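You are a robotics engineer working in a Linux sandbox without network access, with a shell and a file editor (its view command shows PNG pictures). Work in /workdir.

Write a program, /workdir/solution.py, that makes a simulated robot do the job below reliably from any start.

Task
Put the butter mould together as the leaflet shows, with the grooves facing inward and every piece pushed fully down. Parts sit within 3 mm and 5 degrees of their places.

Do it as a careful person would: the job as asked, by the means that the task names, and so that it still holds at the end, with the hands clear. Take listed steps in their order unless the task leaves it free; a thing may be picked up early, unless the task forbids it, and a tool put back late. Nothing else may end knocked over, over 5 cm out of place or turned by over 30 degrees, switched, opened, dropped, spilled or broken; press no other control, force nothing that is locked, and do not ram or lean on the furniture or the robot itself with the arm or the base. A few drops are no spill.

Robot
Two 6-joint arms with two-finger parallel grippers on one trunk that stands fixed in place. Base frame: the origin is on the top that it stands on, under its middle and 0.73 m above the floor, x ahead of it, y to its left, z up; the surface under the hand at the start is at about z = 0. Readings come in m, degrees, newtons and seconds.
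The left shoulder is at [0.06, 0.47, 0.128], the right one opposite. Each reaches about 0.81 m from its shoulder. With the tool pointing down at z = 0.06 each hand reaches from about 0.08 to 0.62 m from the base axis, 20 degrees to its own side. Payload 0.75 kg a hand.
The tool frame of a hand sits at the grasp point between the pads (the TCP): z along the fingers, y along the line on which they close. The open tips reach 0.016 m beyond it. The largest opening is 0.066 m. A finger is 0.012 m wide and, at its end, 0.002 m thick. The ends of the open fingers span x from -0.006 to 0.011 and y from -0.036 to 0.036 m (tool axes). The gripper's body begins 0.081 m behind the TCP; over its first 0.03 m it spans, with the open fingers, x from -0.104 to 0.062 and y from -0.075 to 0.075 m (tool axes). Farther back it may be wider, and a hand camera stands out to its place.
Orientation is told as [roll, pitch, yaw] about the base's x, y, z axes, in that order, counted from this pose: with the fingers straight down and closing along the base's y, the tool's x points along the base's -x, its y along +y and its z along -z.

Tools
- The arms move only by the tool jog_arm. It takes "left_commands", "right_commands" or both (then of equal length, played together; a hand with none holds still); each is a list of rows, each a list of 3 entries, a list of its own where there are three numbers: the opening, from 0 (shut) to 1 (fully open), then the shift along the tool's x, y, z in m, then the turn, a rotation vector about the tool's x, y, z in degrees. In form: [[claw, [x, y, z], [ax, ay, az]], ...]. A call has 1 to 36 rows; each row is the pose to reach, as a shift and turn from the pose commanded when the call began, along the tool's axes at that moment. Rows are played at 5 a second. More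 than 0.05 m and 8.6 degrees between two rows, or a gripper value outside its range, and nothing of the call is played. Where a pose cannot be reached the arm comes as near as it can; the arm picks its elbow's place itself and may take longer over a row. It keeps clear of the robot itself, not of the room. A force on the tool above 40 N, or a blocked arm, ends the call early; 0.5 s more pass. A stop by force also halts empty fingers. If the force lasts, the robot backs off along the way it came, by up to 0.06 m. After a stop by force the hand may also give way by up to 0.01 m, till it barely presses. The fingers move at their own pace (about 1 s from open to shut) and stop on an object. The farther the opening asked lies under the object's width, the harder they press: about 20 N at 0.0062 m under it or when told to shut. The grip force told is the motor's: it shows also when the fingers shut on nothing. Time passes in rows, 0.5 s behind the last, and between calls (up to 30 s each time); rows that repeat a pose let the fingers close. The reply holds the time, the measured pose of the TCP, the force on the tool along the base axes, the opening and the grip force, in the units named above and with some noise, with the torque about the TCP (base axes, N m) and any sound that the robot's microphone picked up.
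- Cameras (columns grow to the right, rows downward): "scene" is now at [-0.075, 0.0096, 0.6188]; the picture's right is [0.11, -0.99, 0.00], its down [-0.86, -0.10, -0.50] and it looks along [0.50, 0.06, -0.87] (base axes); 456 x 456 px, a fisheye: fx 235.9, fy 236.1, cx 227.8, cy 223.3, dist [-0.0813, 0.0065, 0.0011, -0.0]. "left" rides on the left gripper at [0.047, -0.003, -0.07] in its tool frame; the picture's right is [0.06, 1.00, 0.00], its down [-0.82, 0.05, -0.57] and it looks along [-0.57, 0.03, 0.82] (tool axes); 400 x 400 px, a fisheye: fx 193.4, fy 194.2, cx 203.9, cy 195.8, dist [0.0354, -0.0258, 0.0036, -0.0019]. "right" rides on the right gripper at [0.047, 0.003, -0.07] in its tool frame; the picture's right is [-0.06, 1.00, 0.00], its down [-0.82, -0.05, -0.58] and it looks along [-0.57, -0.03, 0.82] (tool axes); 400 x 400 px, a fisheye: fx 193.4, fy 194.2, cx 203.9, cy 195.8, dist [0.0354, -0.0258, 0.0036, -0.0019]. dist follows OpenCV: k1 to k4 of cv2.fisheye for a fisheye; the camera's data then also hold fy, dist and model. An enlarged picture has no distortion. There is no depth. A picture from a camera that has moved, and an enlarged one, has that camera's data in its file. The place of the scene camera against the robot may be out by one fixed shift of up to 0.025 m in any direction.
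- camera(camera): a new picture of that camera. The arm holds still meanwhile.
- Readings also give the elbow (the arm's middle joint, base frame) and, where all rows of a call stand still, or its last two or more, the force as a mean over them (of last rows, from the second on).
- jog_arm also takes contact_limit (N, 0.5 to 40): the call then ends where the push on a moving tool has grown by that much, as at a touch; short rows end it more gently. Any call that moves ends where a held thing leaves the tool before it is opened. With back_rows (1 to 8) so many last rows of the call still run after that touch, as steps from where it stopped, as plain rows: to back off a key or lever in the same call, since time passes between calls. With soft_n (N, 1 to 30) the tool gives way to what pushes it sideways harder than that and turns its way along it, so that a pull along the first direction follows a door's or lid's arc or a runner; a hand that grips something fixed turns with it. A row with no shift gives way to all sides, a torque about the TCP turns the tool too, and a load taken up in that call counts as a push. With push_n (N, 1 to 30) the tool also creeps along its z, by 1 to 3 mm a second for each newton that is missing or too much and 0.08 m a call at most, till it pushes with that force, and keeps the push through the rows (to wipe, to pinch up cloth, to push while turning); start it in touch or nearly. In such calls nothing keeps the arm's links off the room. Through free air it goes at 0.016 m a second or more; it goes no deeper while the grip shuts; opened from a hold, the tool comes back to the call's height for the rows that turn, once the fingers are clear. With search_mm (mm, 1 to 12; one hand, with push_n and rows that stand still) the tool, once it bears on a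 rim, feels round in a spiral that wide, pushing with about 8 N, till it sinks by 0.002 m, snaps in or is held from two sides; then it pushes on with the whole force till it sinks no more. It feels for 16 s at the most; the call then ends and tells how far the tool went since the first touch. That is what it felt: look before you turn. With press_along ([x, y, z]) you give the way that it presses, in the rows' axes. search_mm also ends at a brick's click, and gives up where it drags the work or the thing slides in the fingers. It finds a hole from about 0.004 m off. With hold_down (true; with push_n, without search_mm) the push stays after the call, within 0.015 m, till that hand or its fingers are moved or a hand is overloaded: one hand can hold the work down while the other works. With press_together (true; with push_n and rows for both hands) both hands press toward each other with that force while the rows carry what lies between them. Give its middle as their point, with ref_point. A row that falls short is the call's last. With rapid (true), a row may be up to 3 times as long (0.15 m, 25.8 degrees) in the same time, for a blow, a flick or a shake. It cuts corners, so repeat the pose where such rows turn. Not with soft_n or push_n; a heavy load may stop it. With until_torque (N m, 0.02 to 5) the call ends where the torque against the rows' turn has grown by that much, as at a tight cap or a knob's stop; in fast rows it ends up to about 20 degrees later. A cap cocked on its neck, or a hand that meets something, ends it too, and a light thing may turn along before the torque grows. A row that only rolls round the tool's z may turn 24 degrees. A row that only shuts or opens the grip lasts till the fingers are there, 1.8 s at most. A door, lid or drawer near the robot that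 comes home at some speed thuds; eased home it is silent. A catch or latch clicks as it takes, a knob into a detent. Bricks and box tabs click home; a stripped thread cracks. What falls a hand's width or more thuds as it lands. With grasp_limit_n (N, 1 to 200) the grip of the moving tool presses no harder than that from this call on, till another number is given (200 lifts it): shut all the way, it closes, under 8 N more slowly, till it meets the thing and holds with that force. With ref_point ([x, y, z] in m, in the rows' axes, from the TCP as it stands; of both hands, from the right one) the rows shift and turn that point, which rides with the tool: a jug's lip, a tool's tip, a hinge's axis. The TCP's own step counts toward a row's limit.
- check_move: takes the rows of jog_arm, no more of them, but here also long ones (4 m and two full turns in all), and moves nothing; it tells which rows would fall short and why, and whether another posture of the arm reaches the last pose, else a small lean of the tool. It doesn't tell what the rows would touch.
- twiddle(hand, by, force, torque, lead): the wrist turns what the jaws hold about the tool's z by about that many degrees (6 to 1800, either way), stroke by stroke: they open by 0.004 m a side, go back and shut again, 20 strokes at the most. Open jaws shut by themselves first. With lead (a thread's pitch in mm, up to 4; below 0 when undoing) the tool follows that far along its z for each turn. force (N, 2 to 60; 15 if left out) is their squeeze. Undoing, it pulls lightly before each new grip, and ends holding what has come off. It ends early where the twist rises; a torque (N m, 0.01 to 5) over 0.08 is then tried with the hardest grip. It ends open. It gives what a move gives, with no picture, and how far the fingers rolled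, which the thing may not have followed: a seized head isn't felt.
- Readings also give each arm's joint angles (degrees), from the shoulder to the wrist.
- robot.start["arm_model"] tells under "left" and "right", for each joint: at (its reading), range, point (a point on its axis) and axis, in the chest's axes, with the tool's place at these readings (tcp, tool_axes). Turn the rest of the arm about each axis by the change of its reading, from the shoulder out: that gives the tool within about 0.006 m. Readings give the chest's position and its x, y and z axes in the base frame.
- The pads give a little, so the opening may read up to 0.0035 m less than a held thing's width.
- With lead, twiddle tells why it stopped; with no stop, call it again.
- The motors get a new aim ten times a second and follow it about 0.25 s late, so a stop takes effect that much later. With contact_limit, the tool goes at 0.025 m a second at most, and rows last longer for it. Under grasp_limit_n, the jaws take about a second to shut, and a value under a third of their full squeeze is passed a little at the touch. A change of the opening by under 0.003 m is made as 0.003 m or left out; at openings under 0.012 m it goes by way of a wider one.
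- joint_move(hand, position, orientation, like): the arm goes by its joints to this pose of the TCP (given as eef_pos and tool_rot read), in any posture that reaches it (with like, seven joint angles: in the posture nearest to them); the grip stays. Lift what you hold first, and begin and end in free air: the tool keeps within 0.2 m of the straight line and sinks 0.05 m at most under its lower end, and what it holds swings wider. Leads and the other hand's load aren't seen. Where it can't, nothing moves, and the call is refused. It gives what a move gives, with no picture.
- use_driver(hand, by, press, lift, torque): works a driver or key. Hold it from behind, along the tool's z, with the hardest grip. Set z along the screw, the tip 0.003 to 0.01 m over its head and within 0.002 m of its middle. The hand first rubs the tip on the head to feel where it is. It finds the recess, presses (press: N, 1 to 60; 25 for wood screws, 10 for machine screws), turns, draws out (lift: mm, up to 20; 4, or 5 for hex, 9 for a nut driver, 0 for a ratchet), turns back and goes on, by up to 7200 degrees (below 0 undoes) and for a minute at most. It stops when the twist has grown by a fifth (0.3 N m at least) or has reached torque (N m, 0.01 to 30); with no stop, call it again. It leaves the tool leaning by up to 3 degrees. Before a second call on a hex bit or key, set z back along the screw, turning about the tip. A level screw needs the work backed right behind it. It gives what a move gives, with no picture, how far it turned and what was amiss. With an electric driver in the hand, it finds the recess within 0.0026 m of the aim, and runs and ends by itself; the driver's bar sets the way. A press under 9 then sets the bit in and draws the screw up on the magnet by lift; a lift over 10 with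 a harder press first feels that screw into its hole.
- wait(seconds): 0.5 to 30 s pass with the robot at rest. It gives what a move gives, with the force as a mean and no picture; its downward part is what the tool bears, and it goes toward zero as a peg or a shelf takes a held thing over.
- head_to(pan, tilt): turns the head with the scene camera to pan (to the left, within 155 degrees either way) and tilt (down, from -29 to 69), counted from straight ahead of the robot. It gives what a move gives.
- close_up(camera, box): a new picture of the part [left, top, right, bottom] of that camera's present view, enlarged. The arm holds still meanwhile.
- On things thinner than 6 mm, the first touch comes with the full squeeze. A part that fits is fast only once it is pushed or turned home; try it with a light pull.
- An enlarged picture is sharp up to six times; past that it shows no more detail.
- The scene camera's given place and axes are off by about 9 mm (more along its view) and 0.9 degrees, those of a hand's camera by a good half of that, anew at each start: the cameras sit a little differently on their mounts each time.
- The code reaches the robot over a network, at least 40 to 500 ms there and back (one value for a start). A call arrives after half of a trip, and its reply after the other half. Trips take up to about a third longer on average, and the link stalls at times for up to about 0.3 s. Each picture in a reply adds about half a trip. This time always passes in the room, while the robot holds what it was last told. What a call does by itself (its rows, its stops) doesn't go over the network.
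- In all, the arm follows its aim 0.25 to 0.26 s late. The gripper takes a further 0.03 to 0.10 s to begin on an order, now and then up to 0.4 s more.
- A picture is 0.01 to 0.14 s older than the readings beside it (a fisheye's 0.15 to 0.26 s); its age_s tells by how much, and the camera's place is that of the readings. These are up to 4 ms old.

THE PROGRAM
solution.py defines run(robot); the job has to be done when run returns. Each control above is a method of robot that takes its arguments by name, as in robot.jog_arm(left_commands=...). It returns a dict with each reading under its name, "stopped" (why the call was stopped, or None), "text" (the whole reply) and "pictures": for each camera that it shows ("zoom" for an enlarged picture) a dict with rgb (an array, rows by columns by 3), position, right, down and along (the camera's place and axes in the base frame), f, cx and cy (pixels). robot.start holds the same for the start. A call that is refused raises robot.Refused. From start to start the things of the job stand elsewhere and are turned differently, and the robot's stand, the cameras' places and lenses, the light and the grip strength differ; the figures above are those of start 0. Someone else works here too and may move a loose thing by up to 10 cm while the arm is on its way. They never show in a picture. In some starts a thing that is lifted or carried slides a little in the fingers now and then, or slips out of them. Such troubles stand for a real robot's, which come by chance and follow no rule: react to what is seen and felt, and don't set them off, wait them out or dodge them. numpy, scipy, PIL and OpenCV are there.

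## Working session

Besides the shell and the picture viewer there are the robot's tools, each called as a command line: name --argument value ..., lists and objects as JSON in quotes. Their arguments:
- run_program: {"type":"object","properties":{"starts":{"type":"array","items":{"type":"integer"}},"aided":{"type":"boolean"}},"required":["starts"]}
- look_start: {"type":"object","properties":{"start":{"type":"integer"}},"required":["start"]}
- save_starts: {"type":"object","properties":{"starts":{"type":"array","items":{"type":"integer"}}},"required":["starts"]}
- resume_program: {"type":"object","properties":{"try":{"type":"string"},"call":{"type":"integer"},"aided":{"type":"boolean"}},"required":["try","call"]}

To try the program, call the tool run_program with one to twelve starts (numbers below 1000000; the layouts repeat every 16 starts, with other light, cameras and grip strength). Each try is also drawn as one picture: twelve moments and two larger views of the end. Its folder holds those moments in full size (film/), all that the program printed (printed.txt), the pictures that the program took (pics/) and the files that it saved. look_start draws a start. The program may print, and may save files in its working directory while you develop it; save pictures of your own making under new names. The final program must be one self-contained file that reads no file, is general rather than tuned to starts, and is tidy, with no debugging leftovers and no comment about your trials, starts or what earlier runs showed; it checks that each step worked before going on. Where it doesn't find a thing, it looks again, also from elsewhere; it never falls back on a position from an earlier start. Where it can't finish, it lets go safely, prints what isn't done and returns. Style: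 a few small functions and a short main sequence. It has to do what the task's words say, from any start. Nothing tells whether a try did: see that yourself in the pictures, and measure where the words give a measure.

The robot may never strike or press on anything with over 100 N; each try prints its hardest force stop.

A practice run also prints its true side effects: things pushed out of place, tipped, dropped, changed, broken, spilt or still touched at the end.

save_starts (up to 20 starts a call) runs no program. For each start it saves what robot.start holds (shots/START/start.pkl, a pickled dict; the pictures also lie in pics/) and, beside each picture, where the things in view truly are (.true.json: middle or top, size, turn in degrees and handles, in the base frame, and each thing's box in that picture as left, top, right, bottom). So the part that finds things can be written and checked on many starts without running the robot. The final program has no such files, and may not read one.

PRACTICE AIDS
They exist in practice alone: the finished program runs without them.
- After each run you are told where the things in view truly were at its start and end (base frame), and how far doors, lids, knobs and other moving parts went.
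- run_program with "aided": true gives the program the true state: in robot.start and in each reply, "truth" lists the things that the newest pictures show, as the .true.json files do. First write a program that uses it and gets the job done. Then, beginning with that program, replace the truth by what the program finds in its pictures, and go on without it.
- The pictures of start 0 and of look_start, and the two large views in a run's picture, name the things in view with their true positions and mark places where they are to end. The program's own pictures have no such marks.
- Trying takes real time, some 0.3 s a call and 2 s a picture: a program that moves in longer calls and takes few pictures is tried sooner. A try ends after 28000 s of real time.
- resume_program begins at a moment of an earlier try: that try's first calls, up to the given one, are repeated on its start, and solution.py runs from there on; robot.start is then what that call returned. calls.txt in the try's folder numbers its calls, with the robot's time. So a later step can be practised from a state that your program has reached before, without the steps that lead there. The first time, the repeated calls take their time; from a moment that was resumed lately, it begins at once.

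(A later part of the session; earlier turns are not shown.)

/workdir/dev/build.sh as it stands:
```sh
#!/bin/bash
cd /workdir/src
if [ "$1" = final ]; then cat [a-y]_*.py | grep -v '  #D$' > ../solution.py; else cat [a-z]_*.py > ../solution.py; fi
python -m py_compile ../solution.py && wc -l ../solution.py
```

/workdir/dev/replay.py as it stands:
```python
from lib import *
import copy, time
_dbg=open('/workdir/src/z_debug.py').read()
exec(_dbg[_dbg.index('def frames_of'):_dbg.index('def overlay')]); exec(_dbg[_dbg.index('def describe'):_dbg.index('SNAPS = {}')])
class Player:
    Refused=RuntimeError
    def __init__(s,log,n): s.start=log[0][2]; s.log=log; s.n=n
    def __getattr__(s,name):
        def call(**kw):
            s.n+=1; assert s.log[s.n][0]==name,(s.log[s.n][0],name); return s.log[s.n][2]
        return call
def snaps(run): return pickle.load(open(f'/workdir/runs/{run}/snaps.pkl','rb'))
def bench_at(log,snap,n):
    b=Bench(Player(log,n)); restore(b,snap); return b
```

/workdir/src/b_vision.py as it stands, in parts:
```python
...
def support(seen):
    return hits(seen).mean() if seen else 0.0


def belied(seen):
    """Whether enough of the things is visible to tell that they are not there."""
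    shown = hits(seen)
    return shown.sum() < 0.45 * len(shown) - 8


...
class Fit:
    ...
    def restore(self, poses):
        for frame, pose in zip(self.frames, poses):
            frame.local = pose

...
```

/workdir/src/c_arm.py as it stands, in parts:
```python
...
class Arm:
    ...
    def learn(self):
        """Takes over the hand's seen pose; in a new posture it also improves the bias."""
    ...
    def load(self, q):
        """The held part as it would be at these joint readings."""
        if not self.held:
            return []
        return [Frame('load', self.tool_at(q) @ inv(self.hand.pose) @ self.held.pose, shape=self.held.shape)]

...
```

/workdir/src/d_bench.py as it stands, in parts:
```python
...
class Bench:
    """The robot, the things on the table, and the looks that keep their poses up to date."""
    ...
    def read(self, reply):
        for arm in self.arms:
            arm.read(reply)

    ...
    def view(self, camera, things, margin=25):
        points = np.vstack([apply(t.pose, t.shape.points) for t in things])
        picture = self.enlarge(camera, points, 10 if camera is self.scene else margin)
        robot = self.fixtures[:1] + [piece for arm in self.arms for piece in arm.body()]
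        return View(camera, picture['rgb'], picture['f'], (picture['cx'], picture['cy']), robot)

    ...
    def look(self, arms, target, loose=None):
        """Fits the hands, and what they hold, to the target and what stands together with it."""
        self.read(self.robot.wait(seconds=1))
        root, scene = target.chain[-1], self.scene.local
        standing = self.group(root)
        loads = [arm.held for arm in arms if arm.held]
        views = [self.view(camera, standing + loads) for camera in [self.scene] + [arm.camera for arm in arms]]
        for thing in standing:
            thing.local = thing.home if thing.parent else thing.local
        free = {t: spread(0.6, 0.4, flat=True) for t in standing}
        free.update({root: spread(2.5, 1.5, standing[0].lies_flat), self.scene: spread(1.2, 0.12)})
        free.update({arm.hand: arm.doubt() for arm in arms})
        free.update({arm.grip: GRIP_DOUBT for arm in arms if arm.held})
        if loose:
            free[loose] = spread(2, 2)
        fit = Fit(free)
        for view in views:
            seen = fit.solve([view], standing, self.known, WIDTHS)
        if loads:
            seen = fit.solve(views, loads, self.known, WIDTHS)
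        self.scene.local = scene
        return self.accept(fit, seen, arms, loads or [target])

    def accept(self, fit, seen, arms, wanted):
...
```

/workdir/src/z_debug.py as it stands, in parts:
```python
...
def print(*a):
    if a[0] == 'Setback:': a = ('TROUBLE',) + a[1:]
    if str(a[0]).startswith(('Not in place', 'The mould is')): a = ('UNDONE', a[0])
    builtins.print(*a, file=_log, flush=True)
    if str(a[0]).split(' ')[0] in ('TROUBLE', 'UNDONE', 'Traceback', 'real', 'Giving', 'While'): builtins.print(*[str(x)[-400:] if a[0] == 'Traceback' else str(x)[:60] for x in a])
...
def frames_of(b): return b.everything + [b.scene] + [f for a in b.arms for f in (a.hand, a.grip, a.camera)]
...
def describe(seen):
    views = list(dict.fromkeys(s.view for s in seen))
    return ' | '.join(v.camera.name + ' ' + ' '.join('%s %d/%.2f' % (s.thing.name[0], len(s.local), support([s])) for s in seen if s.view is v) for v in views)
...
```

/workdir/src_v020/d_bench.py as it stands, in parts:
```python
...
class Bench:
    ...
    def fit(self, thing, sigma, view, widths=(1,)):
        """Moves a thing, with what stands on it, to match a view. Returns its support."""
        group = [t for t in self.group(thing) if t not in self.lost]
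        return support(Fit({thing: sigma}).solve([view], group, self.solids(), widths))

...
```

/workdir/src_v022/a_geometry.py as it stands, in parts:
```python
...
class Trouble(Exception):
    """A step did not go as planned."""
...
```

```bash
cd /workdir && cat dev/ed.py && python3 - <<'E'
import re
p='/workdir/src/d_bench.py'; s=open(p).read()
i=s.index("        self.scene.local = scene\n        return self.accept(")
s=s[:i]+'''        wanted = loads or [target]
        if not self.bears_out(seen, wanted):
            fit.restore(fit.expected)
            raise Trouble(f'the {wanted[0].name} is not where it was expected')
        self.scene.local = scene
        for arm in arms:
            if support([s for s in seen if s.view.camera is arm.camera]) > 0.55:
                arm.learn()

    def bears_out(self, seen, wanted):
        """Whether the hands' cameras show the wanted things as fitted, and the scene camera does not object."""
        by_hands = [s for s in seen if s.view.camera is not self.scene]
        return (min(support(by_hands), support([s for s in by_hands if s.thing in wanted])) > 0.55
                and not belied([s for s in seen if s not in by_hands]))
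'''
open(p,'w').write(s)
E
grep -n "\.look(" src/*.py; dev/build.sh; export OMP_NUM_THREADS=1; time python3 dev/smoke.py 027_start26 60; cat /tmp/smoke/debug.txt | cut -c1-200; python3 dev/sum.py 028
```

```text
def sub(f, a, b, n=1):
    f = '/workdir/src/' + f; s = open(f).read(); assert s.count(a) == n, (f, a, s.count(a)); open(f, 'w').write(s.replace(a, b))
def between(f, a, b, new):
    f = '/workdir/src/' + f; s = open(f).read(); i = s.index(a); j = s.index(b, i) if b else len(s); open(f, 'w').write(s[:i] + new + s[j:])
src/f_task.py:61:        bench.look(arms, part)
src/f_task.py:157:        bench.look(arms, bench.base)
src/f_task.py:169:        bench.look(arms, bench.base)
src/f_task.py:184:    bench.look(arms, part, loose=part)
src/f_task.py:311:            bench.look([arm], bench.base)
1737 ../solution.py
real 11 s, cpu 11 s, calls 60
replayed to 59
stock 3
    survey 6: scene l 142/0.82 b 1009/0.85 r 474/0.54 p 298/0.94 y 304/0.96 y 299/0.91 e 162/0.90 e 149/0.95 l 383/0.94 l 415/0.91 lost [] []
    look 17: scene b 883/0.82 | left b 668/0.84  moved 
    look 26: scene b 941/0.84 | right b 810/0.88  moved 
stock 30
    survey 31: scene l 142/0.96 b 1009/0.86 r 474/0.55 p 298/0.95 y 304/0.98 y 299/0.91 e 162/0.93 e 149/0.99 l 383/0.93 l 415/0.88 lost [] [('leaflet', array([12.06, -0.08, -0.  , -0.  , -0.  ,  0.07
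PLAN long board left 0.14 tilt 0 [0.21 0.06 0.02]
    look 39: scene r 474/0.63 e 162/0.88 e 107/0.96 l 368/0.97 l 415/0.89 | left r 327/0.89 e 169/0.92 l 151/0.85 l 267/0.84  moved 
  pick [ 53.65  16.74 -32.29   0.23  -0.74  14.68]
   arrive 0 [-0.08  1.11  0.15  0.05  0.16 -0.47] 0.39
    look 44: scene r 408/0.68 e 118/0.86 e 7/0.71 l 213/0.90 l 348/0.91 | left r 211/0.89 e 16/0.81 e 35/0.91 l 131/0.78 l 155/0.93  moved 
  pick [ 0.22 -0.57  1.29 -0.46 -0.31  0.37]
  closed 0.0132 31.1 [ 1.33 -0.29 -1.09 -0.66 -0.15  0.04]
  lifted 0.9609375 [-2.49  0.01  1.9  -0.08 -0.35  0.06]
    look 56: left l 128/0.96  moved 
real 11 s, cpu 11 s, calls 60
028_start30 |Ll10 ppLhhsR |Ll10 ppLhhs(3.1 -0.3 3.4) hhsR |El0 !the end board is not where it was expected! |El0 ppLhsR |El0(relay) ppLL |Er0 pp L5/1.0 hhsR |Yr0 ppLhhsR |Yr20 pp !the fingers do not get round the yoke! 
   HUNT@447 {462 True [ 171 -354 -0] [ -0 0 120] bottom -0.0 scene y 295/0.90 | right y 302/0.88 merit 1.05} |Yr20 ppLhhsR |Pr0 ppLhhsR UNDONE The mould is put together.
028_start31 !the base is not where it was expected! !the base is not where it was expected! !the base is not where it was expected! !the base is not where it was expected! !the base is not where it was expected! !the base is not where it was expected! !the base is not where it was expected! !the base is not where it was expected! Giving up: too many setbacks UNDONE Not in place: long board, long board, end board, end board, yoke, yoke, presser.
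028_start32 |Ll0 ppL !the long board is not where it was expected! L8/1.0 |Ll2 hhsR |Ll0 ppLhh !the long board is not where it was expected! L |Ll0 hhsR |El0 ppLhhsR |El0 ppLhhsR |Yr0 ppL !the yoke is not where it was expected! L |Yr2 hsR |Yr20 ppLhhsR |Pr10 !the presser is not where it was expected! 
   HUNT@490 {503 True [ 396 -209 -1] [ -0 -0 -135] bottom -0.0 scene p 311/0.86 | right p 293/0.69 merit 0.53} |Pr10 p !the presser is not where it was expected! 
   HUNT@514 {529 True [ 396 -209 -1] [ 0 -0 46] bottom -0.0 scene p 311/0.87 | right p 235/0.77 merit 0.56} |Pr10 !the presser is not where it was expected! 
   HUNT@536 {549 True [ 396 -209 -1] [ 0 -0 46] bottom -0.0 scene p 311/0.88 | right p 236/0.99 merit 0.74} |Pr10 !the presser is not where it was expected! 
   HUNT@556 {568 True [ 396 -209 -1] [ -0 0 -135] bottom -0.0 scene p 311/0.86 | right p 293/0.70 merit 0.54} |Pr10 !the presser is not where it was expected! 
   HUNT@575 {589 True [ 396 -209 -1] [ -0 -0 -134] bottom -0.0 scene p 311/0.88 | right p 236/1.00 merit 0.74} |Pr10 ppLhsR UNDONE The mould is put together.
028_start33 !the base is not where it was expected! !the base is not where it was expected! !the base is not where it was expected! !the base is not where it was expected! !the base is not where it was expected! !the base is not where it was expected! !the base is not where it was expected! !the base is not where it was expected! Giving up: too many setbacks UNDONE Not in place: long board, long board, end board, end board, yoke, yoke, presser.
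028_start34 !the base is not where it was expected! !the base is not where it was expected! !the base is not where it was expected! !the base is not where it was expected! !the base is not where it was expected! !the base is not where it was expected! !the base is not where it was expected! !the base is not where it was expected! Giving up: too many setbacks UNDONE Not in place: long board, long board, end board, end board, yoke, yoke, presser.
028_start35 |Ll0 ppL !the long board is not where it was expected! L9/1.0 |Ll0 hhs !the long board is not where it was expected! |Ll0 !the long board is not where it was expected! |Ll0 !the long board is not where it was expected! |Ll20 ppLhhsR |El0 ppLhsR |El10 pp L4/1.0 hhsR |Yl0 pp L6/1.0 hhsR |Yr10 ppLhhsR |Pr20 !the presser is not where it was expected! 
   HUNT@451 {464 True [ 345 -269 -1] [ 0 -0 -117] bottom -0.0 scene p 296/1.00 | right p 235/0.77 merit 0.67} |Pr20 pp !right arm stopped: stopped in row 5 (right hand): th! 
   HUNT@481 {495 True [ 344 -272 -1] [ 0 -0 -108] bottom -0.0 scene p 311/0.96 | right p 236/0.78 merit 0.66} |Pr20 ppLhhsR UNDONE The mould is put together.
028_start36 |Ll10 ppLh !the long board is not where it was expected! L |Ll10 hh !the long board is not where it was expected! L |Ll10 hhs(-3.2 2.4 7.4) hhs(1.8 1.0 3.6) hsR |Ll10 ppLhhs(4.0 -0.9 5.5) hhs(-1.7 -1.0 3.9) hhs(3.5 -1.0 4.1) hhsR |El0 ppLhhsR |Er20 ppLhhsR |Yr0 p !the yoke is not where it was expected! 
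   HUNT@485 {501 True [ 429 -200 -0] [-0 0 91] bottom -0.0 scene y 300/0.92 | right y 300/0.81 merit 0.98} |Yr0 p !the yoke is not where it was expected! 
   HUNT@513 {527 True [ 429 -200 -0] [ -0 -0 -89] bottom -0.0 scene y 301/0.89 | right y 303/0.95 merit 1.13} |Yr20 ppLhhsR |Yr10 ppLhhhsR |Pr0 ppLhhsR UNDONE The mould is put together.
028_start37 |Ll0 ppLhhsR |Ll10 pp L5/0.9 hs(0.5 3.5 8.0) hhsR |El0 ppL !the end board is not where it was expected! L |El0 !the end board is not where it was expected! L |El0 !the end board is not where it was expected! L |El1 !the end board is not where it was expected! L |El1 hhs(-0.4 -0.3 50.6) hsR |El0(relay) ppLL |Er0 ppLhhsR |Yr0 ppLhhsR |Yr0 ppLhhs(0.2 1.8 7.3) hs(0.7 3.4 6.5) hsR |Pr0 ppLhhsR UNDONE The mould is put together.
028_start38 |Ll10 ppLhhsR |Ll10 ppLhhsR |El0 ppLhhsR |El10(relay) ppLL |Er0 ppLhhsR |Yr0 ppLhhsR |Yr0 !the yoke is not where it was expected! 
   HUNT@387 {399 True [ 372 -352 -0] [ -0 -0 120] bottom -0.0 scene y 298/0.92 | right y 288/0.85 merit 1.02} |Yr0 ppLhhs(-1.6 -0.5 5.0) hsR |Pr0 !the presser is not where it was expected! 
   HUNT@489 {502 True [ 408 -215 -1] [ 0 0 104] bottom -0.0 scene p 313/0.85 | right p 235/1.00 merit 0.71} |Pr0 p !the presser is not where it was expected! 
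   HUNT@514 {529 True [ 408 -215 -1] [ 0 -0 104] bottom -0.0 scene p 313/0.86 | right p 235/1.00 merit 0.72} |Pr0 !the presser is not where it was expected! 
   HUNT@535 {547 True [ 408 -215 -1] [ -0 0 -76] bottom -0.0 scene p 313/0.87 | right p 235/0.99 merit 0.72} |Pr0 !the presser is not where it was expected! 
   HUNT@553 {565 True [ 408 -215 -1] [ 0 -0 104] bottom -0.0 scene p 313/0.86 | right p 235/1.00 merit 0.73} |Pr0 !the presser is not where it was expected! 
   HUNT@571 {583 True [ 408 -215 -1] [ 0 0 104] bottom -0.0 scene p 313/0.85 | right p 293/0.93 merit 0.74} |Pr0 !the presser is not where it was expected! 
   HUNT@589 {601 True [ 408 -215 -1] [ 0 0 104] bottom -0.0 scene p 313/0.86 | right p 236/1.00 merit 0.72} |Pr0 !the presser is not where it was expected! 
   HUNT@607 {619 True [ 408 -215 -1] [ 0 0 104] bottom -0.0 scene p 313/0.86 | right p 236/1.00 merit 0.72} |Pr0 !the presser is not where it was expected! Giving up: too many setbacks UNDONE Not in place: presser.
028_start39 |Ll0 ppLhhsR |Ll10 ppL !the long board is not where it was expected! L5/1.0 |Ll11 hhs(3.5 0.2 3.2) hhsR |El0 ppLhhsR |El20 ppLhhs(3.2 1.2 4.4) hsR |Yl0 pp L5/0.9 hhs(-3.5 0.5 15.8) hh !the yoke is not where it was expected! L26/0.9 |Yl26 hh !the yoke is not where it was expected! L50/0.9 |Yl50(relay) L52/1.0 |Yl0 ppL !left arm stopped: stopped (left hand): the held thin! 
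   HUNT@529 {542 True [258 75 9] [-90 -0 11] bottom -0.0 scene y 238/1.00 | left y 308/0.94 merit 1.14} |Yl6(fallen 12) ppL MEET ppL |Yr9(relay) L |Yl0 ppLhhs(3.2 -0.1 12.9) hhs(2.9 1.5 15.0) hhhs(2.7 0.6 16.1) hhh !the yoke is not where it was expected! L69/1.0 MEET !the yoke is not where it was expected! L69/1.0 MEET !the yoke is not where it was expected! L68/1.0 MEET !the yoke is not where it was expected! L65/1.0 |Yl65 hh !the yoke is not where it was expected! L73/1.0 MEET !the yoke is not where it was expected! L68/1.0 MEET !the yoke is not where it was expected! L64/1.0 |Yl64 !left arm stopped: stopped (left hand): the held thin! Giving up: too many setbacks UNDONE Not in place: yoke, yoke, presser.
028_start40 |Ll10 ppLhhs(-3.2 0.9 4.2) hhsR |Ll10 ppLhhsR |El0 ppLhhsR |El0(relay) ppLL |Er0 ppLhhsR |Yr0 ppLhhsR |Yr20 ppLhhs(-1.3 1.9 7.0) hsR |Pr0 p !the presser is not where it was expected! 
   HUNT@498 {513 True [ 436 -234 -1] [ -0 -0 172] bottom -0.0 scene p 315/0.98 | right p 292/0.88 merit 0.83} |Pr0 !the presser is not where it was expected! 
   HUNT@519 {531 True [ 436 -234 -1] [ -0 -0 172] bottom -0.0 scene p 315/0.98 | right p 236/0.99 merit 0.84} |Pr0 !the presser is not where it was expected! 
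   HUNT@538 {551 True [ 436 -234 -1] [ 0 -0 172] bottom -0.0 scene p 315/0.98 | right p 235/1.00 merit 0.85} |Pr0 !the presser is not where it was expected! 
   HUNT@557 {569 True [ 436 -234 -1] [-0 0 -9] bottom -0.0 scene p 315/0.98 | right p 292/0.95 merit 0.88} |Pr0 !the presser is not where it was expected! 
   HUNT@575 {588 True [ 436 -234 -1] [-0 0 -8] bottom -0.0 scene p 315/0.98 | right p 293/0.91 merit 0.86} |Pr0 p !the presser is not where it was expected! 
   HUNT@600 {615 True [ 436 -234 -1] [-0 0 -8] bottom -0.0 scene p 315/0.98 | right p 294/0.86 merit 0.81} |Pr0 !the presser is not where it was expected! 
   HUNT@623 {637 True [ 436 -234 -1] [ -0 0 172] bottom -0.0 scene p 315/0.98 | right p 292/0.90 merit 0.84} |Pr0 !the presser is not where it was expected! Giving up: too many setbacks UNDONE Not in place: presser.
028_start41 |Ll0 ppLhhs(-2.5 -0.3 4.4) hsR |Ll0 ppLhhs(2.6 1.1 3.0) hhsR |El0 p !the end board is not where it was expected! |El0 p !the end board is not where it was expected! |El20 p !the end board is not where it was expected! |El20 !the end board is not where it was expected! |El20 p !the end board is not where it was expected! |El20 p !the end board is not where it was expected! |El0 p !the end board is not where it was expected! |El0 p !the end board is not where it was expected! Giving up: too many setbacks UNDONE Not in place: end board, end board, yoke, yoke, presser.
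real	0m11.296s
user	0m10.730s
sys	0m0.599s
```

```bash
cd /workdir/dev && cat lib.py | head -30; cat u4.py; cat > x1.py <<'E'
from replay import *
import sys,re,glob
for d in sorted(glob.glob('/workdir/runs/%s_start*'%sys.argv[1]))[int(sys.argv[2])::2]:
    run=d.split('/')[-1]; log=pickle.load(open(d+'/log.pkl','rb')); S=snaps(run)
    L=open(d+'/debug.txt').read().split('\n'); ns=[int(re.findall(r'look (\d+)',L[i-1])[0]) for i,l in enumerate(L) if 'not where it was' in l and 'look' in L[i-1]]
    for n in ns[:9]:
        s,arms,t,loose=S['look',n]; b=bench_at(log,s,n); F=frames_of(b); info=[]
        orig=Bench.bears_out
        def bo(self,seen,wanted):
            r=orig(self,seen,wanted); info.append((r,describe(seen),'scene %.2f'%support([x for x in seen if x.view.camera is self.scene]))); return r
        Bench.bears_out=bo
        try: b.look([b.arms[i] for i in arms],F[t],F[t] if loose else None)
        except Trouble: pass
        Bench.bears_out=orig
        print(run,n,*info[0],flush=True)
E
export OMP_NUM_THREADS=1; (python3 x1.py 028 0 > /tmp/x0.txt 2>&1 &  python3 x1.py 028 1 > /tmp/x1.txt 2>&1; wait); cat /tmp/x0.txt /tmp/x1.txt | awk '{print $1,$2,$3,$(NF)}' | sort | awk '{printf "%s %s %s %s; ", substr($1,10),$2,$3,$4}'; echo; grep -h False /tmp/x0.txt /tmp/x1.txt
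```

```text
import glob,sys
sys.path.insert(0,'/workdir/dev')
from tl import *
for _f in sorted(glob.glob('/workdir/src/[a-y]_*.py')): exec(compile(open(_f).read(),_f,'exec'))
np.set_printoptions(precision=3,suppress=True,linewidth=170)
def survey_log(s): return load(f"{'011' if s<8 else '012'}_start{s}")
def overlay(view,seen,scale=2):
    im=(255*(np.clip(view.image,0,255)/255)**0.75).astype(np.uint8)
    im=cv2.resize(im,None,fx=scale,fy=scale,interpolation=cv2.INTER_CUBIC)
    for s in seen:
        if s.view is not view: continue
        _,_,off,noise=s.errors(3)
        for q,o,n in zip(s.now()[1],off,noise):
            cv2.circle(im,tuple(np.round(((q+.5)*scale-.5)*16).astype(int)),12,(0,255,0) if abs(o)<2*n else (255,0,255),-1,cv2.LINE_AA,4)
    return im
def campose(p):
    T=np.eye(4); u,s,vt=np.linalg.svd(np.c_[p['right'],p['down'],p['along']]); T[:3,:3]=u@vt; T[:3,3]=p['position']; return T
def mkview(cam,p): return View(cam,p['rgb'],p['f'],(p['cx'],p['cy']))
def readpose(r,h):
    T=shift(*r[h+'_eef_pos']); T[:3,:3]=Rotation.from_euler('xyz',r[h+'_tool_rot'],degrees=True).as_matrix()@np.diag([-1.,1,-1]); return T
def tpose(t): return shift(*t['centre'][:2],t['foot_top_z'][0])@turn('z',t['yaw']*DEG)
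import json
class Fake:
    def __init__(s,log): s.start=log[0][2]
def truth_bench(s,log):
    b=Bench(Fake(log)); T={}
    for c in ('scene','left','right'):
        for t in json.load(open(f'/workdir/shots/{s%16}/pics/000_{c}.true.json'))['things']: T[t['name'],tuple(t['centre'])]=t
    get=lambda n:[t for (k,_),t in T.items() if k==n]
    b.base.put(tpose(get('mould base')[0])); b.rack.put(tpose(get('draining rack')[0])); b.presser.put(tpose(get('butter presser')[0]))
from replay import *
_acc=Bench.accept; last={}
def acc(self,fit,seen,arms,wanted):
    last['seen']=seen; last['fit']=fit; return seen
Bench.accept=acc
ims=[]
for a in sys.argv[1:]:
    run,n=a.split(':'); n=int(n); log=load(run); v=snaps(run)['look',n]
    b=bench_at(log,v[0],n); _l=b.scene.local
    _solve=Fit.solve
    def solve(self,*a):
        seen=_solve(self,*a); last['im']=np.hstack([cv2.resize(overlay(x,seen,2),(600,600)) for x in dict.fromkeys(q.view for q in seen)]); last['d']=describe(seen); last['m']=self.moved()*self.sigma; return seen
    Fit.solve=solve
    b.look([b.arms[i] for i in v[1]],frames_of(b)[v[2]]); Fit.solve=_solve
    print(a,last['d']); 
    for f,m in zip(last['fit'].frames,last['m'].reshape(-1,6)): print('   ',f.name,(m/spread(1,1)).round(1))
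    ims.append(last['im'])
w=max(i.shape[1] for i in ims)
Image.fromarray(np.vstack([np.pad(i,((0,0),(0,w-i.shape[1]),(0,0))) for i in ims])).save('/tmp/a.png')
30 203 True 0.76; 31 113 True 0.82; 31 129 True 0.83; 31 17 True 0.82; 31 33 True 0.83; 31 49 True 0.83; 31 65 True 0.83; 31 81 True 0.82; 31 97 True 0.83; 32 152 True 0.84; 32 358 True 0.83; 32 487 True 0.94; 32 511 True 0.96; 32 533 True 0.94; 32 553 True 0.96; 32 572 True 0.96; 32 59 True 0.86; 33 113 True 0.89; 33 129 True 0.89; 33 17 True 0.89; 33 33 True 0.88; 33 49 True 0.89; 33 65 True 0.88; 33 81 True 0.89; 33 97 True 0.89; 34 113 True 0.80; 34 129 True 0.83; 34 17 True 0.82; 34 33 True 0.82; 34 49 True 0.80; 34 65 True 0.81; 34 81 True 0.80; 34 97 True 0.82; 35 101 True 0.81; 35 118 True 0.78; 35 132 True 0.78; 35 448 True 0.81; 35 58 True 0.83; 36 108 True 0.85; 36 482 True 0.86; 36 510 True 0.88; 36 71 True 0.77; 37 206 True 0.78; 37 224 True 0.79; 37 242 True 0.78; 37 260 True 0.80; 38 384 True 0.93; 38 486 False 0.25; 38 511 True 0.94; 38 532 True 0.94; 38 550 True 0.94; 38 568 True 0.94; 38 586 True 0.94; 38 604 True 0.94; 38 623 True 0.93; 39 121 True 0.84; 39 430 True 0.73; 39 473 True 0.65; 39 731 True 0.71; 39 753 True 0.91; 39 774 True 0.87; 39 795 True 0.88; 39 828 True 0.66; 39 850 True 0.84; 40 495 True 0.73; 40 516 True 0.81; 40 535 True 0.78; 40 554 True 0.82; 40 572 True 0.78; 40 597 True 0.75; 40 620 True 0.78; 40 641 True 0.78; 41 219 True 0.82; 41 239 True 0.82; 41 259 True 0.82; 41 275 True 0.84; 41 294 True 0.83; 41 317 True 0.82; 41 338 True 0.82; 41 358 True 0.81; 
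028_start38 486 False scene p 275/0.25 | right p 202/0.24 scene 0.25
```

```bash
cd /workdir/runs/028_start39 && awk '/PLAN yoke/{f=1} f' debug.txt | grep -v "^    survey" | cut -c1-190 | head -130
```

```text
PLAN yoke left 0.28 tilt 0 [0.4  0.15 0.05]
    look 368: scene y 233/0.89 | left y 230/0.97  moved left hand 2.1
  pick [  2.17   0.9  -28.57  -1.37  -0.62   0.16]
   arrive 0 [ 2.52  1.15 -1.43  0.19 -0.09  0.46] 1.69
   arrive 1 [ 0.83  0.66 -3.08  0.    0.03  0.5 ] 1.08
    look 375: scene y 137/0.91 | left y 221/0.96  moved 
  pick [-1.46  2.01  1.68 -1.08 -0.14 -0.41]
  closed 0.0169 33.1 [ 0.44  0.25 -0.84 -0.74  0.33 -0.63]
  lifted 0.8679245283018868 [ 2.53 -0.44  4.61  0.32  3.02  0.06]
    look 390: scene b 398/0.86 e 36/1.00 e 109/0.92 l 112/0.92 l 225/0.49 y 150/0.95 | left b 271/0.89 e 80/0.95 e 30/0.97 l 199/0.97 l 145/0.32 y 177/0.94 | right b 180/0.67 e 62/0.97 e 75/
  hover [-0.08 -0.08 24.79 -1.58  2.2   0.44] goal [-0.06  0.29  0.   -0.    0.   -0.22]
   arrive 0 [ 0.01 -0.51 -0.45 -0.19 -0.09 -0.27] 1.76
   arrive 1 [ 0.26 -0.09 -0.06  0.26 -0.19  0.23] 0.89
    look 398: scene b 389/0.91 e 36/1.00 e 98/0.85 l 89/0.87 l 207/0.47 y 128/0.95 | left b 231/0.97 e 57/1.00 e 27/0.96 l 158/0.94 l 68/0.29 y 170/0.95 | right b 184/0.59 e 65/0.94 e 73/0.8
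  hover [-2.04  0.41 -2.65  0.36  0.26  0.  ] goal [-0.01  0.29  0.   -0.    0.    0.12]
   arrive 0 [-0.27 -0.4   0.08  0.13  0.17 -0.03] 0.85
  down [-0.22 -0.36 26.67  0.18  0.14  0.2 ] -1.1
  down [ 2.27 -0.82 19.8  -0.21 -0.39  0.2 ] 5.6
  down [ 8.24 -1.03 13.18 -0.99 -1.33  0.51] 9.9
    look 407: scene b 386/0.85 e 35/0.91 e 85/0.66 l 84/0.21 l 207/0.47 y 77/0.82 | left b 162/0.92 e 9/0.56 e 38/0.58 l 151/0.64 l 9/0.67 y 223/0.90 | right b 189/0.74 e 68/0.53 e 67/0.33 l
  seat [-3.55  0.52 15.77 -0.42 15.06  0.1 ]
    look 413: scene b 391/0.85 e 39/0.92 e 103/0.86 l 91/0.82 l 227/0.48 y 105/0.92 | left b 238/0.98 e 61/0.92 e 22/0.95 l 213/0.95 l 31/0.45 y 219/0.95 | right b 184/0.79 e 65/0.92 e 74/0.
  hover [-3.39 -0.24  5.09  0.42 15.5   0.61] goal [ 0.79  0.04  0.   -0.    0.   -0.07]
   arrive 0 [-0.17 -0.04 -0.53  0.07  0.38  0.2 ] 0.99
    look 419: scene b 358/0.88 e 36/0.78 e 73/0.77 l 80/0.89 l 171/0.47 | left b 225/0.93 e 55/0.96 e 18/0.94 l 215/0.95 y 222/0.91 | right b 185/0.80 e 63/1.00 e 75/0.89 l 202/0.82 l 147/0.
  hover [-0.7  -0.07 -1.02 -0.43  0.58  0.06] goal [0.91 0.03 0.   0.   0.   0.17]
   arrive 0 [ 0.52  0.56  0.35 -0.04 -0.    0.19] 1.17
   arrive 1 [-0.18  0.18 -0.44  0.04 -0.01 -0.27] 0.86
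  down [-0.17 -0.21 26.87  0.06 -0.23 -0.24] 2.7
  down [ 2.08 -0.53 20.61 -0.31 -0.95 -0.24] 6.0
  down [ 6.2  -0.63 14.28 -0.76 -1.76  0.01] 10.2
    look 430: scene b 349/0.83 e 34/0.94 e 57/0.75 l 49/0.39 l 158/0.53 | left b 152/0.60 e 28/0.29 e 28/0.57 l 116/0.96 l 27/0.56 y 225/0.91 | right b 191/0.58 e 67/0.70 e 75/0.40 l 184/0.3
TROUBLE the yoke is not where it was expected
stock 434
  lifted 0.915929203539823 [-21.18  -0.62  -7.31   0.45 -26.05   0.03]
PLAN yoke left 0.85 tilt 26 [0.4  0.15 0.05]
    look 452: scene b 392/0.85 e 109/0.97 e 108/0.94 l 172/0.90 l 178/0.53 | left b 167/0.96 e 44/0.93 e 15/0.93 l 228/0.89 y 230/0.96 | right b 102/0.79 e 39/1.00 e 69/0.99 l 175/0.82 l 126
  hover [-1.24  3.27 15.93  0.6   7.8  -1.35] goal [ 0.3  -0.13  0.   -0.   -0.    0.9 ]
   arrive 0 [ 0.87  1.63 -1.22 -0.11  0.21  0.19] 2.96
   arrive 1 [ 0.66  0.78 -0.01  0.04 -0.05  0.34] 1.93
   arrive 2 [ 0.78 -0.04 -0.06 -0.07  0.02  0.08] 1.35
   arrive 3 [-0.13  0.12 -0.11 -0.1  -0.17  0.24] 0.53
    look 464: scene b 359/0.80 e 110/0.96 e 48/0.83 l 115/0.94 l 164/0.50 | left b 164/0.82 e 40/0.97 e 13/1.00 l 210/0.91 l 8/0.38 y 230/0.98 | right b 102/0.75 e 41/1.00 e 66/0.95 l 172/0.
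  hover [-1.22  0.03 -0.66 -0.03  0.   -0.25] goal [ 0.66 -0.27  0.    0.    0.    1.24]
   arrive 0 [ 0.1   0.23  0.28  0.02 -0.29 -0.15] 0.74
  down [ 0.88  1.42 26.57  0.08 -0.52 -0.05] -1.0
  down [ 2.89  0.97 20.35 -0.17 -1.14 -0.31] 4.1
  down [ 6.87  0.58 14.1  -0.31 -1.85 -0.13] 8.6
    look 473: scene b 322/0.60 e 109/0.85 e 17/0.82 l 105/0.70 l 161/0.49 | left b 113/0.94 e 24/0.50 e 12/0.92 l 146/0.80 l 10/0.60 y 189/0.68 | right b 235/0.69 e 40/0.20 e 66/0.38 l 152/0
TROUBLE the yoke is not where it was expected
stock 477
  lifted 0.9317073170731708 [-31.37   0.14 -17.24  -0.05 -49.72   0.51]
PLAN yoke left 2.78 tilt 50 [ 0.2   0.25 -0.  ]
  lifted 0.9704433497536946 [-31.12  -0.63 -18.84   0.27 -51.73   0.56]
   arrive 0 [ 0.3  -0.68  0.22 -0.15 -0.17  0.13] 0.23
  down [ 2.89 -1.95  2.32 -0.36 -1.06 -0.31] 13.5
stock 500
PLAN yoke left 0.17 tilt 0 [0.4  0.15 0.05]
    look 514: scene y 227/0.93 | left y 221/1.00  moved 
  pick [ -1.29   0.08 -28.83  -0.36  -0.14   0.03]
   arrive 0 [ 0.2   0.13 -0.06  0.11  0.25 -0.15] 0.12
    look 519: scene y 172/0.90 | left y 221/0.99  moved 
  pick [ 0.23 -0.3   0.5  -0.19 -0.36  0.17]
  closed 0.0169 32.7 [ 1.01  0.46 -0.57 -0.26 -0.34 -0.19]
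  lifted 0.9574468085106383 [ 0.47 -0.96 -0.01  1.2   0.59 -0.03]
  [stopped] 529 stopped (left hand): the held thing left the tool; the commanded pose is now the measured one
TROUBLE left arm stopped: stopped (left hand): the held thing left the tool; the commanded pose is now the measured one
stock 529
HUNT 538 yoke
    guesses scene 15 s [258.0, 75.0, 9.0, 90.0, 0.0, -169.0] [258.0, 75.0, 9.0, 90.0, 0.0, -169.0]
IDENT 542 True [258.  75.   9.] [-90.  -0.  11.] bottom -0.0 scene y 238/1.00 | left y 308/0.94 merit 1.14
PLAN yoke left fallen tilt 6 12 [28.45 14.  ] [48.65  3.68 10.05] [ 1.    0.    0.   -0.    0.99 -0.1 ]
    look 546: scene y 206/0.89 | left y 291/0.87  moved 
  pick [  0.91   2.26 -32.34  -0.43  -0.45   0.14]
   arrive 0 [ 1.54  1.09 -0.54 -0.    0.13  0.13] 1.2
   arrive 1 [ 0.68  0.33 -0.59  0.15 -0.03  0.13] 0.51
    look 553: scene y 135/0.91 | left y 274/0.90  moved 
  pick [ 0.17 -0.34  0.43 -0.52 -0.21 -0.21]
  closed 0.0117 33.4 [ 1.16 -1.4  -0.99 -0.42 -0.07 -0.19]
  lifted 0.9386792452830188 [-0.69 -0.21  0.63  1.15  0.27  0.35]
MEET 4.436146053977134 [0.01 0.   0.05] 10.000000000000012 [ 0.28 -0.05  0.2 ]
    look 568: scene y 213/0.86 y 213/0.86 | left y 211/0.96 y 210/0.93 | right y 128/0.96 y 128/0.96  moved 
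  pick [ -1.87  -0.9  -30.61  -0.98   0.35  -1.35]
   arrive 0 [ 0.77 -0.65  0.39 -0.25 -0.21 -0.04] 0.29
    look 574: scene y 210/0.87 y 198/0.88 | left y 214/0.93 y 209/0.94 | right y 222/1.00 y 224/1.00  moved 
  pick [ 1.58  1.65  0.3   0.59 -0.34  0.1 ]
  closed 0.0169 33.4 [ 0.51 -0.37  0.42  0.62 -0.39  0.16]
stock 584
  lifted 0.9354838709677419 [ 0.33 -0.29 -1.73  0.33  1.42  0.26]
PLAN yoke right 0.21 tilt 9 [ 0.23 -0.04 -0.  ]
  lifted 0.9682539682539683 [ 0.41 -0.51 -2.13  0.68  1.86  0.34]
   arrive 0 [ 2.05 -0.36 -0.72  0.1  -0.18 -0.06] 0.64
  down [-2.61 -0.09  1.02 -0.43  0.34 -0.18] 7.1
  down [-2.74 -0.69  0.93 -0.53  0.44 -0.16] 14.1
stock 606
PLAN yoke left 0.31 tilt 0 [0.4  0.15 0.05]
    look 618: scene y 94/0.78 | left y 130/0.99  moved 
  pick [ -3.26   1.23 -29.7    0.16  -0.27   0.21]
   arrive 0 [ 4.17  1.59 -0.01  0.28  0.21  0.55] 1.44
   arrive 1 [ 1.26  0.47 -1.46 -0.07 -0.27  0.02] 0.51
    look 625: scene y 36/0.97 | left y 221/1.00  moved 
  pick [-0.13  0.04  2.17 -0.24 -0.02  0.34]
  closed 0.0169 33.0 [-0.98 -1.09 -0.43 -0.02 -0.19  0.14]
  lifted 1.0 [ 1.98 -0.39 -0.73  0.38  1.52 -0.35]
    look 637: scene b 442/0.87 e 110/0.95 e 110/0.85 l 235/0.90 l 230/0.45 y 144/0.92 | left b 259/0.96 e 76/0.93 e 32/1.00 l 161/0.99 l 150/0.28 y 190/0.96 | right b 100/0.74 e 28/0.79 e 75
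  hover [ 1.8  -2.44 18.82 -1.62 -1.47 -0.77] goal [ 0.    0.03  0.    0.   -0.    0.69]
   arrive 0 [-1.37 -0.96  2.58 -0.16 -0.34  0.  ] 2.19
   arrive 1 [-0.91 -0.18  0.96 -0.41 -0.2  -0.18] 1.5
   arrive 2 [-0.34 -0.28  0.07  0.07 -0.02 -0.19] 0.69
    look 647: scene b 435/0.88 e 110/0.95 e 109/0.84 l 216/0.95 l 215/0.42 y 128/0.90 | left b 235/0.97 e 65/1.00 e 27/0.85 l 164/0.94 l 91/0.24 y 198/0.97 | right b 102/0.81 e 30/1.00 e 75/
  hover [ 0.59  0.43 -0.98 -0.08 -0.02  0.12] goal [ 0.05 -0.08  0.   -0.   -0.    0.39]
  down [ 1.21  0.13 26.32 -0.1   0.09  0.16] 3.6
  down [-1.26  0.94 19.59  0.48  0.71  0.38] 7.0
  down [-6.76  1.19 14.87  1.06  1.64  0.67] 11.5
    look 654: scene b 425/0.82 e 109/0.90 e 86/0.74 l 202/0.40 l 223/0.47 y 81/0.74 | left b 161/0.93 e 15/0.47 e 43/0.56 l 140/0.69 l 10/0.30 y 198/0.95 | right b 156/0.88 e 43/0.19 e 69/0.
  seat [ 3.21 -0.09 12.86  1.03 -8.56  0.68]
    look 660: scene b 435/0.89 e 110/0.93 e 109/0.82 l 218/0.92 l 227/0.45 y 107/0.91 | left b 248/0.98 e 66/0.97 e 24/0.96 l 208/0.96 l 58/0.17 y 216/0.97 | right b 102/0.72 e 31/0.94 e 75/
  hover [  4.95   1.14   7.79   0.87 -13.99   0.4 ] goal [-0.77  0.11  0.   -0.   -0.    0.5 ]
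   arrive 0 [-1.1  -0.29  0.02  0.02 -0.1   0.03] 1.9
   arrive 1 [ 0.12 -0.08  0.58  0.05  0.3   0.12] 0.33
    look 668: scene b 405/0.87 e 108/0.97 e 73/0.89 l 197/0.85 l 178/0.49 y 15/0.73 | left b 256/0.88 e 56/0.98 e 19/1.00 l 212/0.89 l 7/0.29 y 217/0.93 | right b 153/0.86 e 31/0.97 e 67/0.9
  hover [ 0.08  0.03 -0.46 -0.12 -0.6  -0.14] goal [-1.17  0.27  0.   -0.   -0.    0.64]
  down [-0.42 -0.14 26.06 -0.14 -0.48 -0.09] 3.4
  down [-3.5   0.77 19.61  0.15  0.25 -0.26] 6.0
  down [-6.96  0.7  14.1   0.71  1.06 -0.01] 12.1
    look 675: scene b 396/0.83 e 109/0.92 e 60/0.72 l 186/0.45 l 171/0.47 | left b 156/0.92 e 5/1.00 e 28/0.64 l 106/0.75 l 20/0.55 y 126/0.75 | right b 154/0.78 e 51/0.24 e 75/0.37 l 139/0.
  seat [  2.89   1.53  14.97   0.99 -15.28   0.89]
    look 681: scene b 409/0.84 e 108/0.83 e 67/0.78 l 200/0.84 l 216/0.50 | left b 259/0.97 e 46/0.98 e 13/1.00 l 161/0.99 y 232/0.93 | right b 133/0.84 e 26/0.96 e 70/0.89 l 165/0.79 l 127/
  hover [  1.46   1.85   5.71   0.47 -16.31  -0.59] goal [-0.35 -0.4  -0.    0.   -0.   -0.01]
   arrive 0 [-0.23  0.18  0.11 -0.06  0.35 -0.03] 0.91
```

```bash
cd /workdir/runs/028_start39 && awk '/PLAN yoke/{exit} {print}' debug.txt | grep -v "arrive" | cut -c1-260 | tail -62; tail -30 printed.txt | cut -c1-200; ls
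```

```text
  seat [-0.06 -0.03 -0.99 -0.61  0.32  0.36]
    look 192: scene b 356/0.85 l 341/0.92 l 158/0.97 | left b 267/0.93 l 276/0.86 l 136/0.92 | right b 310/0.67 l 326/0.87 l 253/0.91  moved 
  released [ 0.15  0.51 -0.98 -0.17  0.13  0.07]
stock 196
    survey 201: scene l 142/0.94 b 462/0.88 r 799/0.72 p 319/0.81 y 273/0.92 y 277/0.95 e 171/0.81 e 170/0.92 l 351/0.96 l 246/0.97 lost [] []
PLAN end board left 0.21 tilt 0 [0.41 0.13 0.03]
    look 210: scene r 799/0.73 e 171/0.93 e 170/0.94 | left r 403/0.81 e 49/0.96 e 137/0.96  moved 
  pick [  1.94   3.07 -30.7    0.11  -0.57  -0.05]
    look 215: scene r 799/0.74 e 171/0.89 e 142/0.87 | left r 292/0.73 e 137/0.92  moved 
  pick [-0.04 -0.64  0.39  0.19  0.21  0.27]
  closed 0.0088 33.3 [-0.53 -0.56  0.16  0.39 -0.25 -0.31]
  lifted 0.9158878504672897 [ 1.42  0.04 -0.91 -0.13 -0.5  -0.12]
    look 230: scene b 466/0.90 l 265/0.82 l 246/0.96 e 83/0.90 | left b 291/0.96 l 251/0.95 l 182/0.94 e 93/0.96 | right b 323/0.96 l 268/0.82 l 279/0.92 e 155/0.93  moved 
  hover [ 0.99 -0.66 14.58 -0.23  1.03  0.16] goal [ 0.31 -0.42 -0.   -0.   -0.   -0.27]
    look 240: scene b 454/0.86 l 215/0.88 l 246/0.96 e 71/0.86 | left b 288/0.96 l 221/0.98 l 146/0.86 e 93/0.92 | right b 366/0.86 l 224/0.90 l 249/0.96 e 124/0.91  moved 
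  hover [-0.56 -0.07 -1.43  0.22 -0.38  0.07] goal [ 0.36 -0.44 -0.    0.    0.   -0.28]
  down [-0.52 -0.41 45.61  0.03 -0.4   0.18] 1.4
  down [-1.05 -0.37 34.11  0.04 -0.41  0.2 ] 2.0
  down [-1.06  0.13 22.73 -0.04 -0.43  0.33] 0.9
  down [-1.2   0.72 10.53 -0.1  -0.65  0.57] 2.1
  down [-0.59  0.68  0.62  0.01 -0.58  0.56] 6.5
  down [-0.04  0.24  0.43 -0.09 -0.68  0.57] 11.6
    look 250: scene b 426/0.88 l 166/0.86 l 167/0.92 | left b 176/0.99 l 178/0.94 l 24/0.96 e 79/0.94 | right b 353/0.73 l 238/0.86 l 248/0.90 e 39/0.90  moved 
  seat [-0.98 -0.29  0.12  0.26  0.36 -0.24]
    look 257: scene b 450/0.86 e 36/0.94 l 191/0.83 l 246/0.93 | left b 258/0.94 e 127/0.99 l 197/0.98 l 117/0.85 | right b 353/0.79 e 73/0.92 l 253/0.87 l 249/0.94  moved 
  released [-0.96  0.11  0.33  0.16 -0.25 -0.01]
stock 261
    survey 266: scene l 142/0.95 b 457/0.89 r 876/0.73 p 319/0.82 y 273/0.93 y 277/0.95 e 171/0.81 e 109/0.77 l 319/0.92 l 246/0.97 lost [] []
PLAN end board left 1.28 tilt 20 [0.42 0.01 0.03]
    look 275: scene r 876/0.71 e 171/0.94 | left r 488/0.83 e 106/0.93  moved 
  pick [ -0.95   1.72 -31.25   0.36  -0.03  -0.04]
    look 280: scene r 876/0.71 e 142/0.89 | left r 425/0.81 e 108/0.87  moved 
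  pick [ 0.49  0.33  0.66 -0.15 -0.07 -0.34]
  closed 0.0088 33.0 [ 0.33  1.    1.22 -0.18 -0.66 -0.98]
  lifted 0.9298245614035088 [ 0.93  2.03 -1.58 -2.06  1.04 -0.94]
    look 294: scene b 383/0.87 e 95/0.87 l 85/0.94 l 192/0.94 | left b 258/0.92 e 60/1.00 l 260/0.94 l 38/0.97 e 105/0.96 | right b 547/0.83 l 277/0.96 l 195/0.88 e 117/0.87  moved 
  hover [ 5.3   0.75 22.34 -0.48 -0.97 -0.28] goal [ 0.26  0.15  0.   -0.    0.   -0.1 ]
    look 312: scene b 368/0.86 e 60/0.98 l 34/0.97 l 159/0.96 | left b 242/0.93 e 63/0.59 l 268/0.92 l 69/0.91 e 103/0.88 | right b 481/0.81 l 238/0.93 l 141/0.91 e 114/0.93  moved 
  hover [ 0.13  0.29 -2.79 -0.09 -0.08 -0.02] goal [ 0.21  0.23  0.   -0.    0.   -0.  ]
  down [-2.66 -0.68 39.19 -0.19  0.04 -0.06] -0.7
  down [-4.13 -0.25 28.67 -0.27 -0.03  0.16] -1.5
  down [-3.76 -0.23 20.09 -0.46 -0.12  0.32] -1.2
  down [-3.01 -0.36 11.   -0.55 -0.32  0.4 ] 1.3
  down [-2.23 -0.32  5.32 -0.65 -0.62  0.35] 6.3
  down [-2.01 -0.81  4.96 -0.94 -0.92  0.29] 10.9
    look 322: scene b 208/0.87 l 95/0.47 | left b 178/0.86 l 202/0.61 l 27/0.48 e 99/0.92 | right b 298/0.73 e 40/0.88 l 264/0.52 l 110/0.31 e 73/0.74  moved long board 2.1 long board 3.4
  seat [ 3.25  1.16  4.39  0.97 -1.21  0.24]
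    look 328: scene b 375/0.87 e 72/0.97 l 56/0.86 l 166/0.48 | left b 245/0.95 e 65/0.58 l 224/0.93 l 80/0.28 e 89/0.89 | right b 508/0.72 e 6/0.00 l 174/0.92 l 145/0.21 e 146/0.97  moved 
  hover [-1.04 -1.53  7.45  1.33 -0.59  0.22] goal [-0.65 -0.5   0.   -0.    0.   -0.53]
  down [-0.53  0.37 44.31 -0.13  0.03  0.21] 0.8
  down [-1.38  1.31 31.81 -0.22 -0.06  0.36] -1.3
  down [-1.38  0.7  24.82 -0.4  -0.25  0.49] 0.9
  down [-1.45  0.87 14.54 -0.49 -0.25  0.58] 1.4
  down [-1.21  1.21  4.14 -0.49 -0.46  0.51] 0.9
  down [-0.24  0.91  1.06 -0.58 -0.66  0.62] 5.5
  down [ 0.44  0.63  0.78 -0.76 -0.86  0.67] 8.7
    look 343: scene b 238/0.89 e 7/0.86 l 115/0.57 | left b 162/0.97 l 163/1.00 l 28/0.29 e 84/0.92 | right b 300/0.77 e 42/0.98 l 206/0.97 l 105/0.22 e 67/0.73  moved long board 2.7
  seat [-0.09 -0.06  0.79 -0.58  1.05 -0.93]
    look 350: scene b 334/0.88 e 47/1.00 l 5/1.00 l 151/0.54 | left b 242/0.90 e 106/0.85 e 68/0.60 l 192/0.98 l 90/0.40 | right b 315/0.81 e 105/0.83 e 65/0.95 l 201/0.98 l 181/0.22  moved 
  released [ 0.57 -0.28  0.45  0.08  0.3  -0.24]
stock 354
    survey 359: scene l 142/0.94 b 451/0.85 r 951/0.73 p 319/0.81 y 273/0.96 y 277/0.94 e 109/0.65 e 109/0.80 l 285/0.86 l 246/0.49 lost [] []
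TROUBLE the long board is not where it was expected
TROUBLE the yoke is not where it was expected
TROUBLE the yoke is not where it was expected
TROUBLE left arm stopped: stopped (left hand): the held thing left t
TROUBLE the yoke is not where it was expected
TROUBLE the yoke is not where it was expected
TROUBLE the yoke is not where it was expected
TROUBLE the yoke is not where it was expected
TROUBLE the yoke is not where it was expected
TROUBLE the yoke is not where it was expected
TROUBLE the yoke is not where it was expected
TROUBLE left arm stopped: stopped (left hand): the held thing left t
Giving up: too many setbacks
UNDONE Not in place: yoke, yoke, presser.
real 1520 s, cpu 227 s, calls 890
calls.txt
debug.txt
film
film.png
hunt_542.jpg
log.pkl
look_017.jpg
look_026.jpg
look_039.jpg
look_044.jpg
look_059.jpg
look_069.jpg
look_079.jpg
look_086.jpg
look_104.jpg
look_109.jpg
look_121.jpg
look_141.jpg
look_153.jpg
look_163.jpg
look_169.jpg
look_179.jpg
look_185.jpg
look_192.jpg
look_210.jpg
look_215.jpg
look_230.jpg
look_240.jpg
look_250.jpg
look_257.jpg
look_275.jpg
look_280.jpg
look_294.jpg
look_312.jpg
look_322.jpg
look_328.jpg
look_343.jpg
look_350.jpg
look_368.jpg
look_375.jpg
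look_390.jpg
look_398.jpg
look_407.jpg
look_413.jpg
look_419.jpg
look_430.jpg
look_452.jpg
look_464.jpg
look_473.jpg
look_514.jpg
look_519.jpg
look_546.jpg
look_553.jpg
look_568.jpg
look_574.jpg
look_618.jpg
look_625.jpg
look_637.jpg
look_647.jpg
look_654.jpg
look_660.jpg
look_668.jpg
look_675.jpg
look_681.jpg
look_687.jpg
look_693.jpg
look_702.jpg
look_708.jpg
look_714.jpg
look_720.jpg
look_731.jpg
look_753.jpg
look_774.jpg
look_795.jpg
look_814.jpg
look_822.jpg
look_828.jpg
look_850.jpg
look_871.jpg
pics
printed.txt
snaps.pkl
solution.py
survey_006.jpg
survey_031.jpg
survey_095.jpg
survey_130.jpg
survey_201.jpg
survey_266.jpg
survey_359.jpg
survey_441.jpg
survey_483.jpg
survey_505.jpg
survey_532.jpg
survey_589.jpg
survey_609.jpg
survey_741.jpg
survey_762.jpg
survey_783.jpg
survey_804.jpg
survey_838.jpg
survey_859.jpg
survey_880.jpg
```

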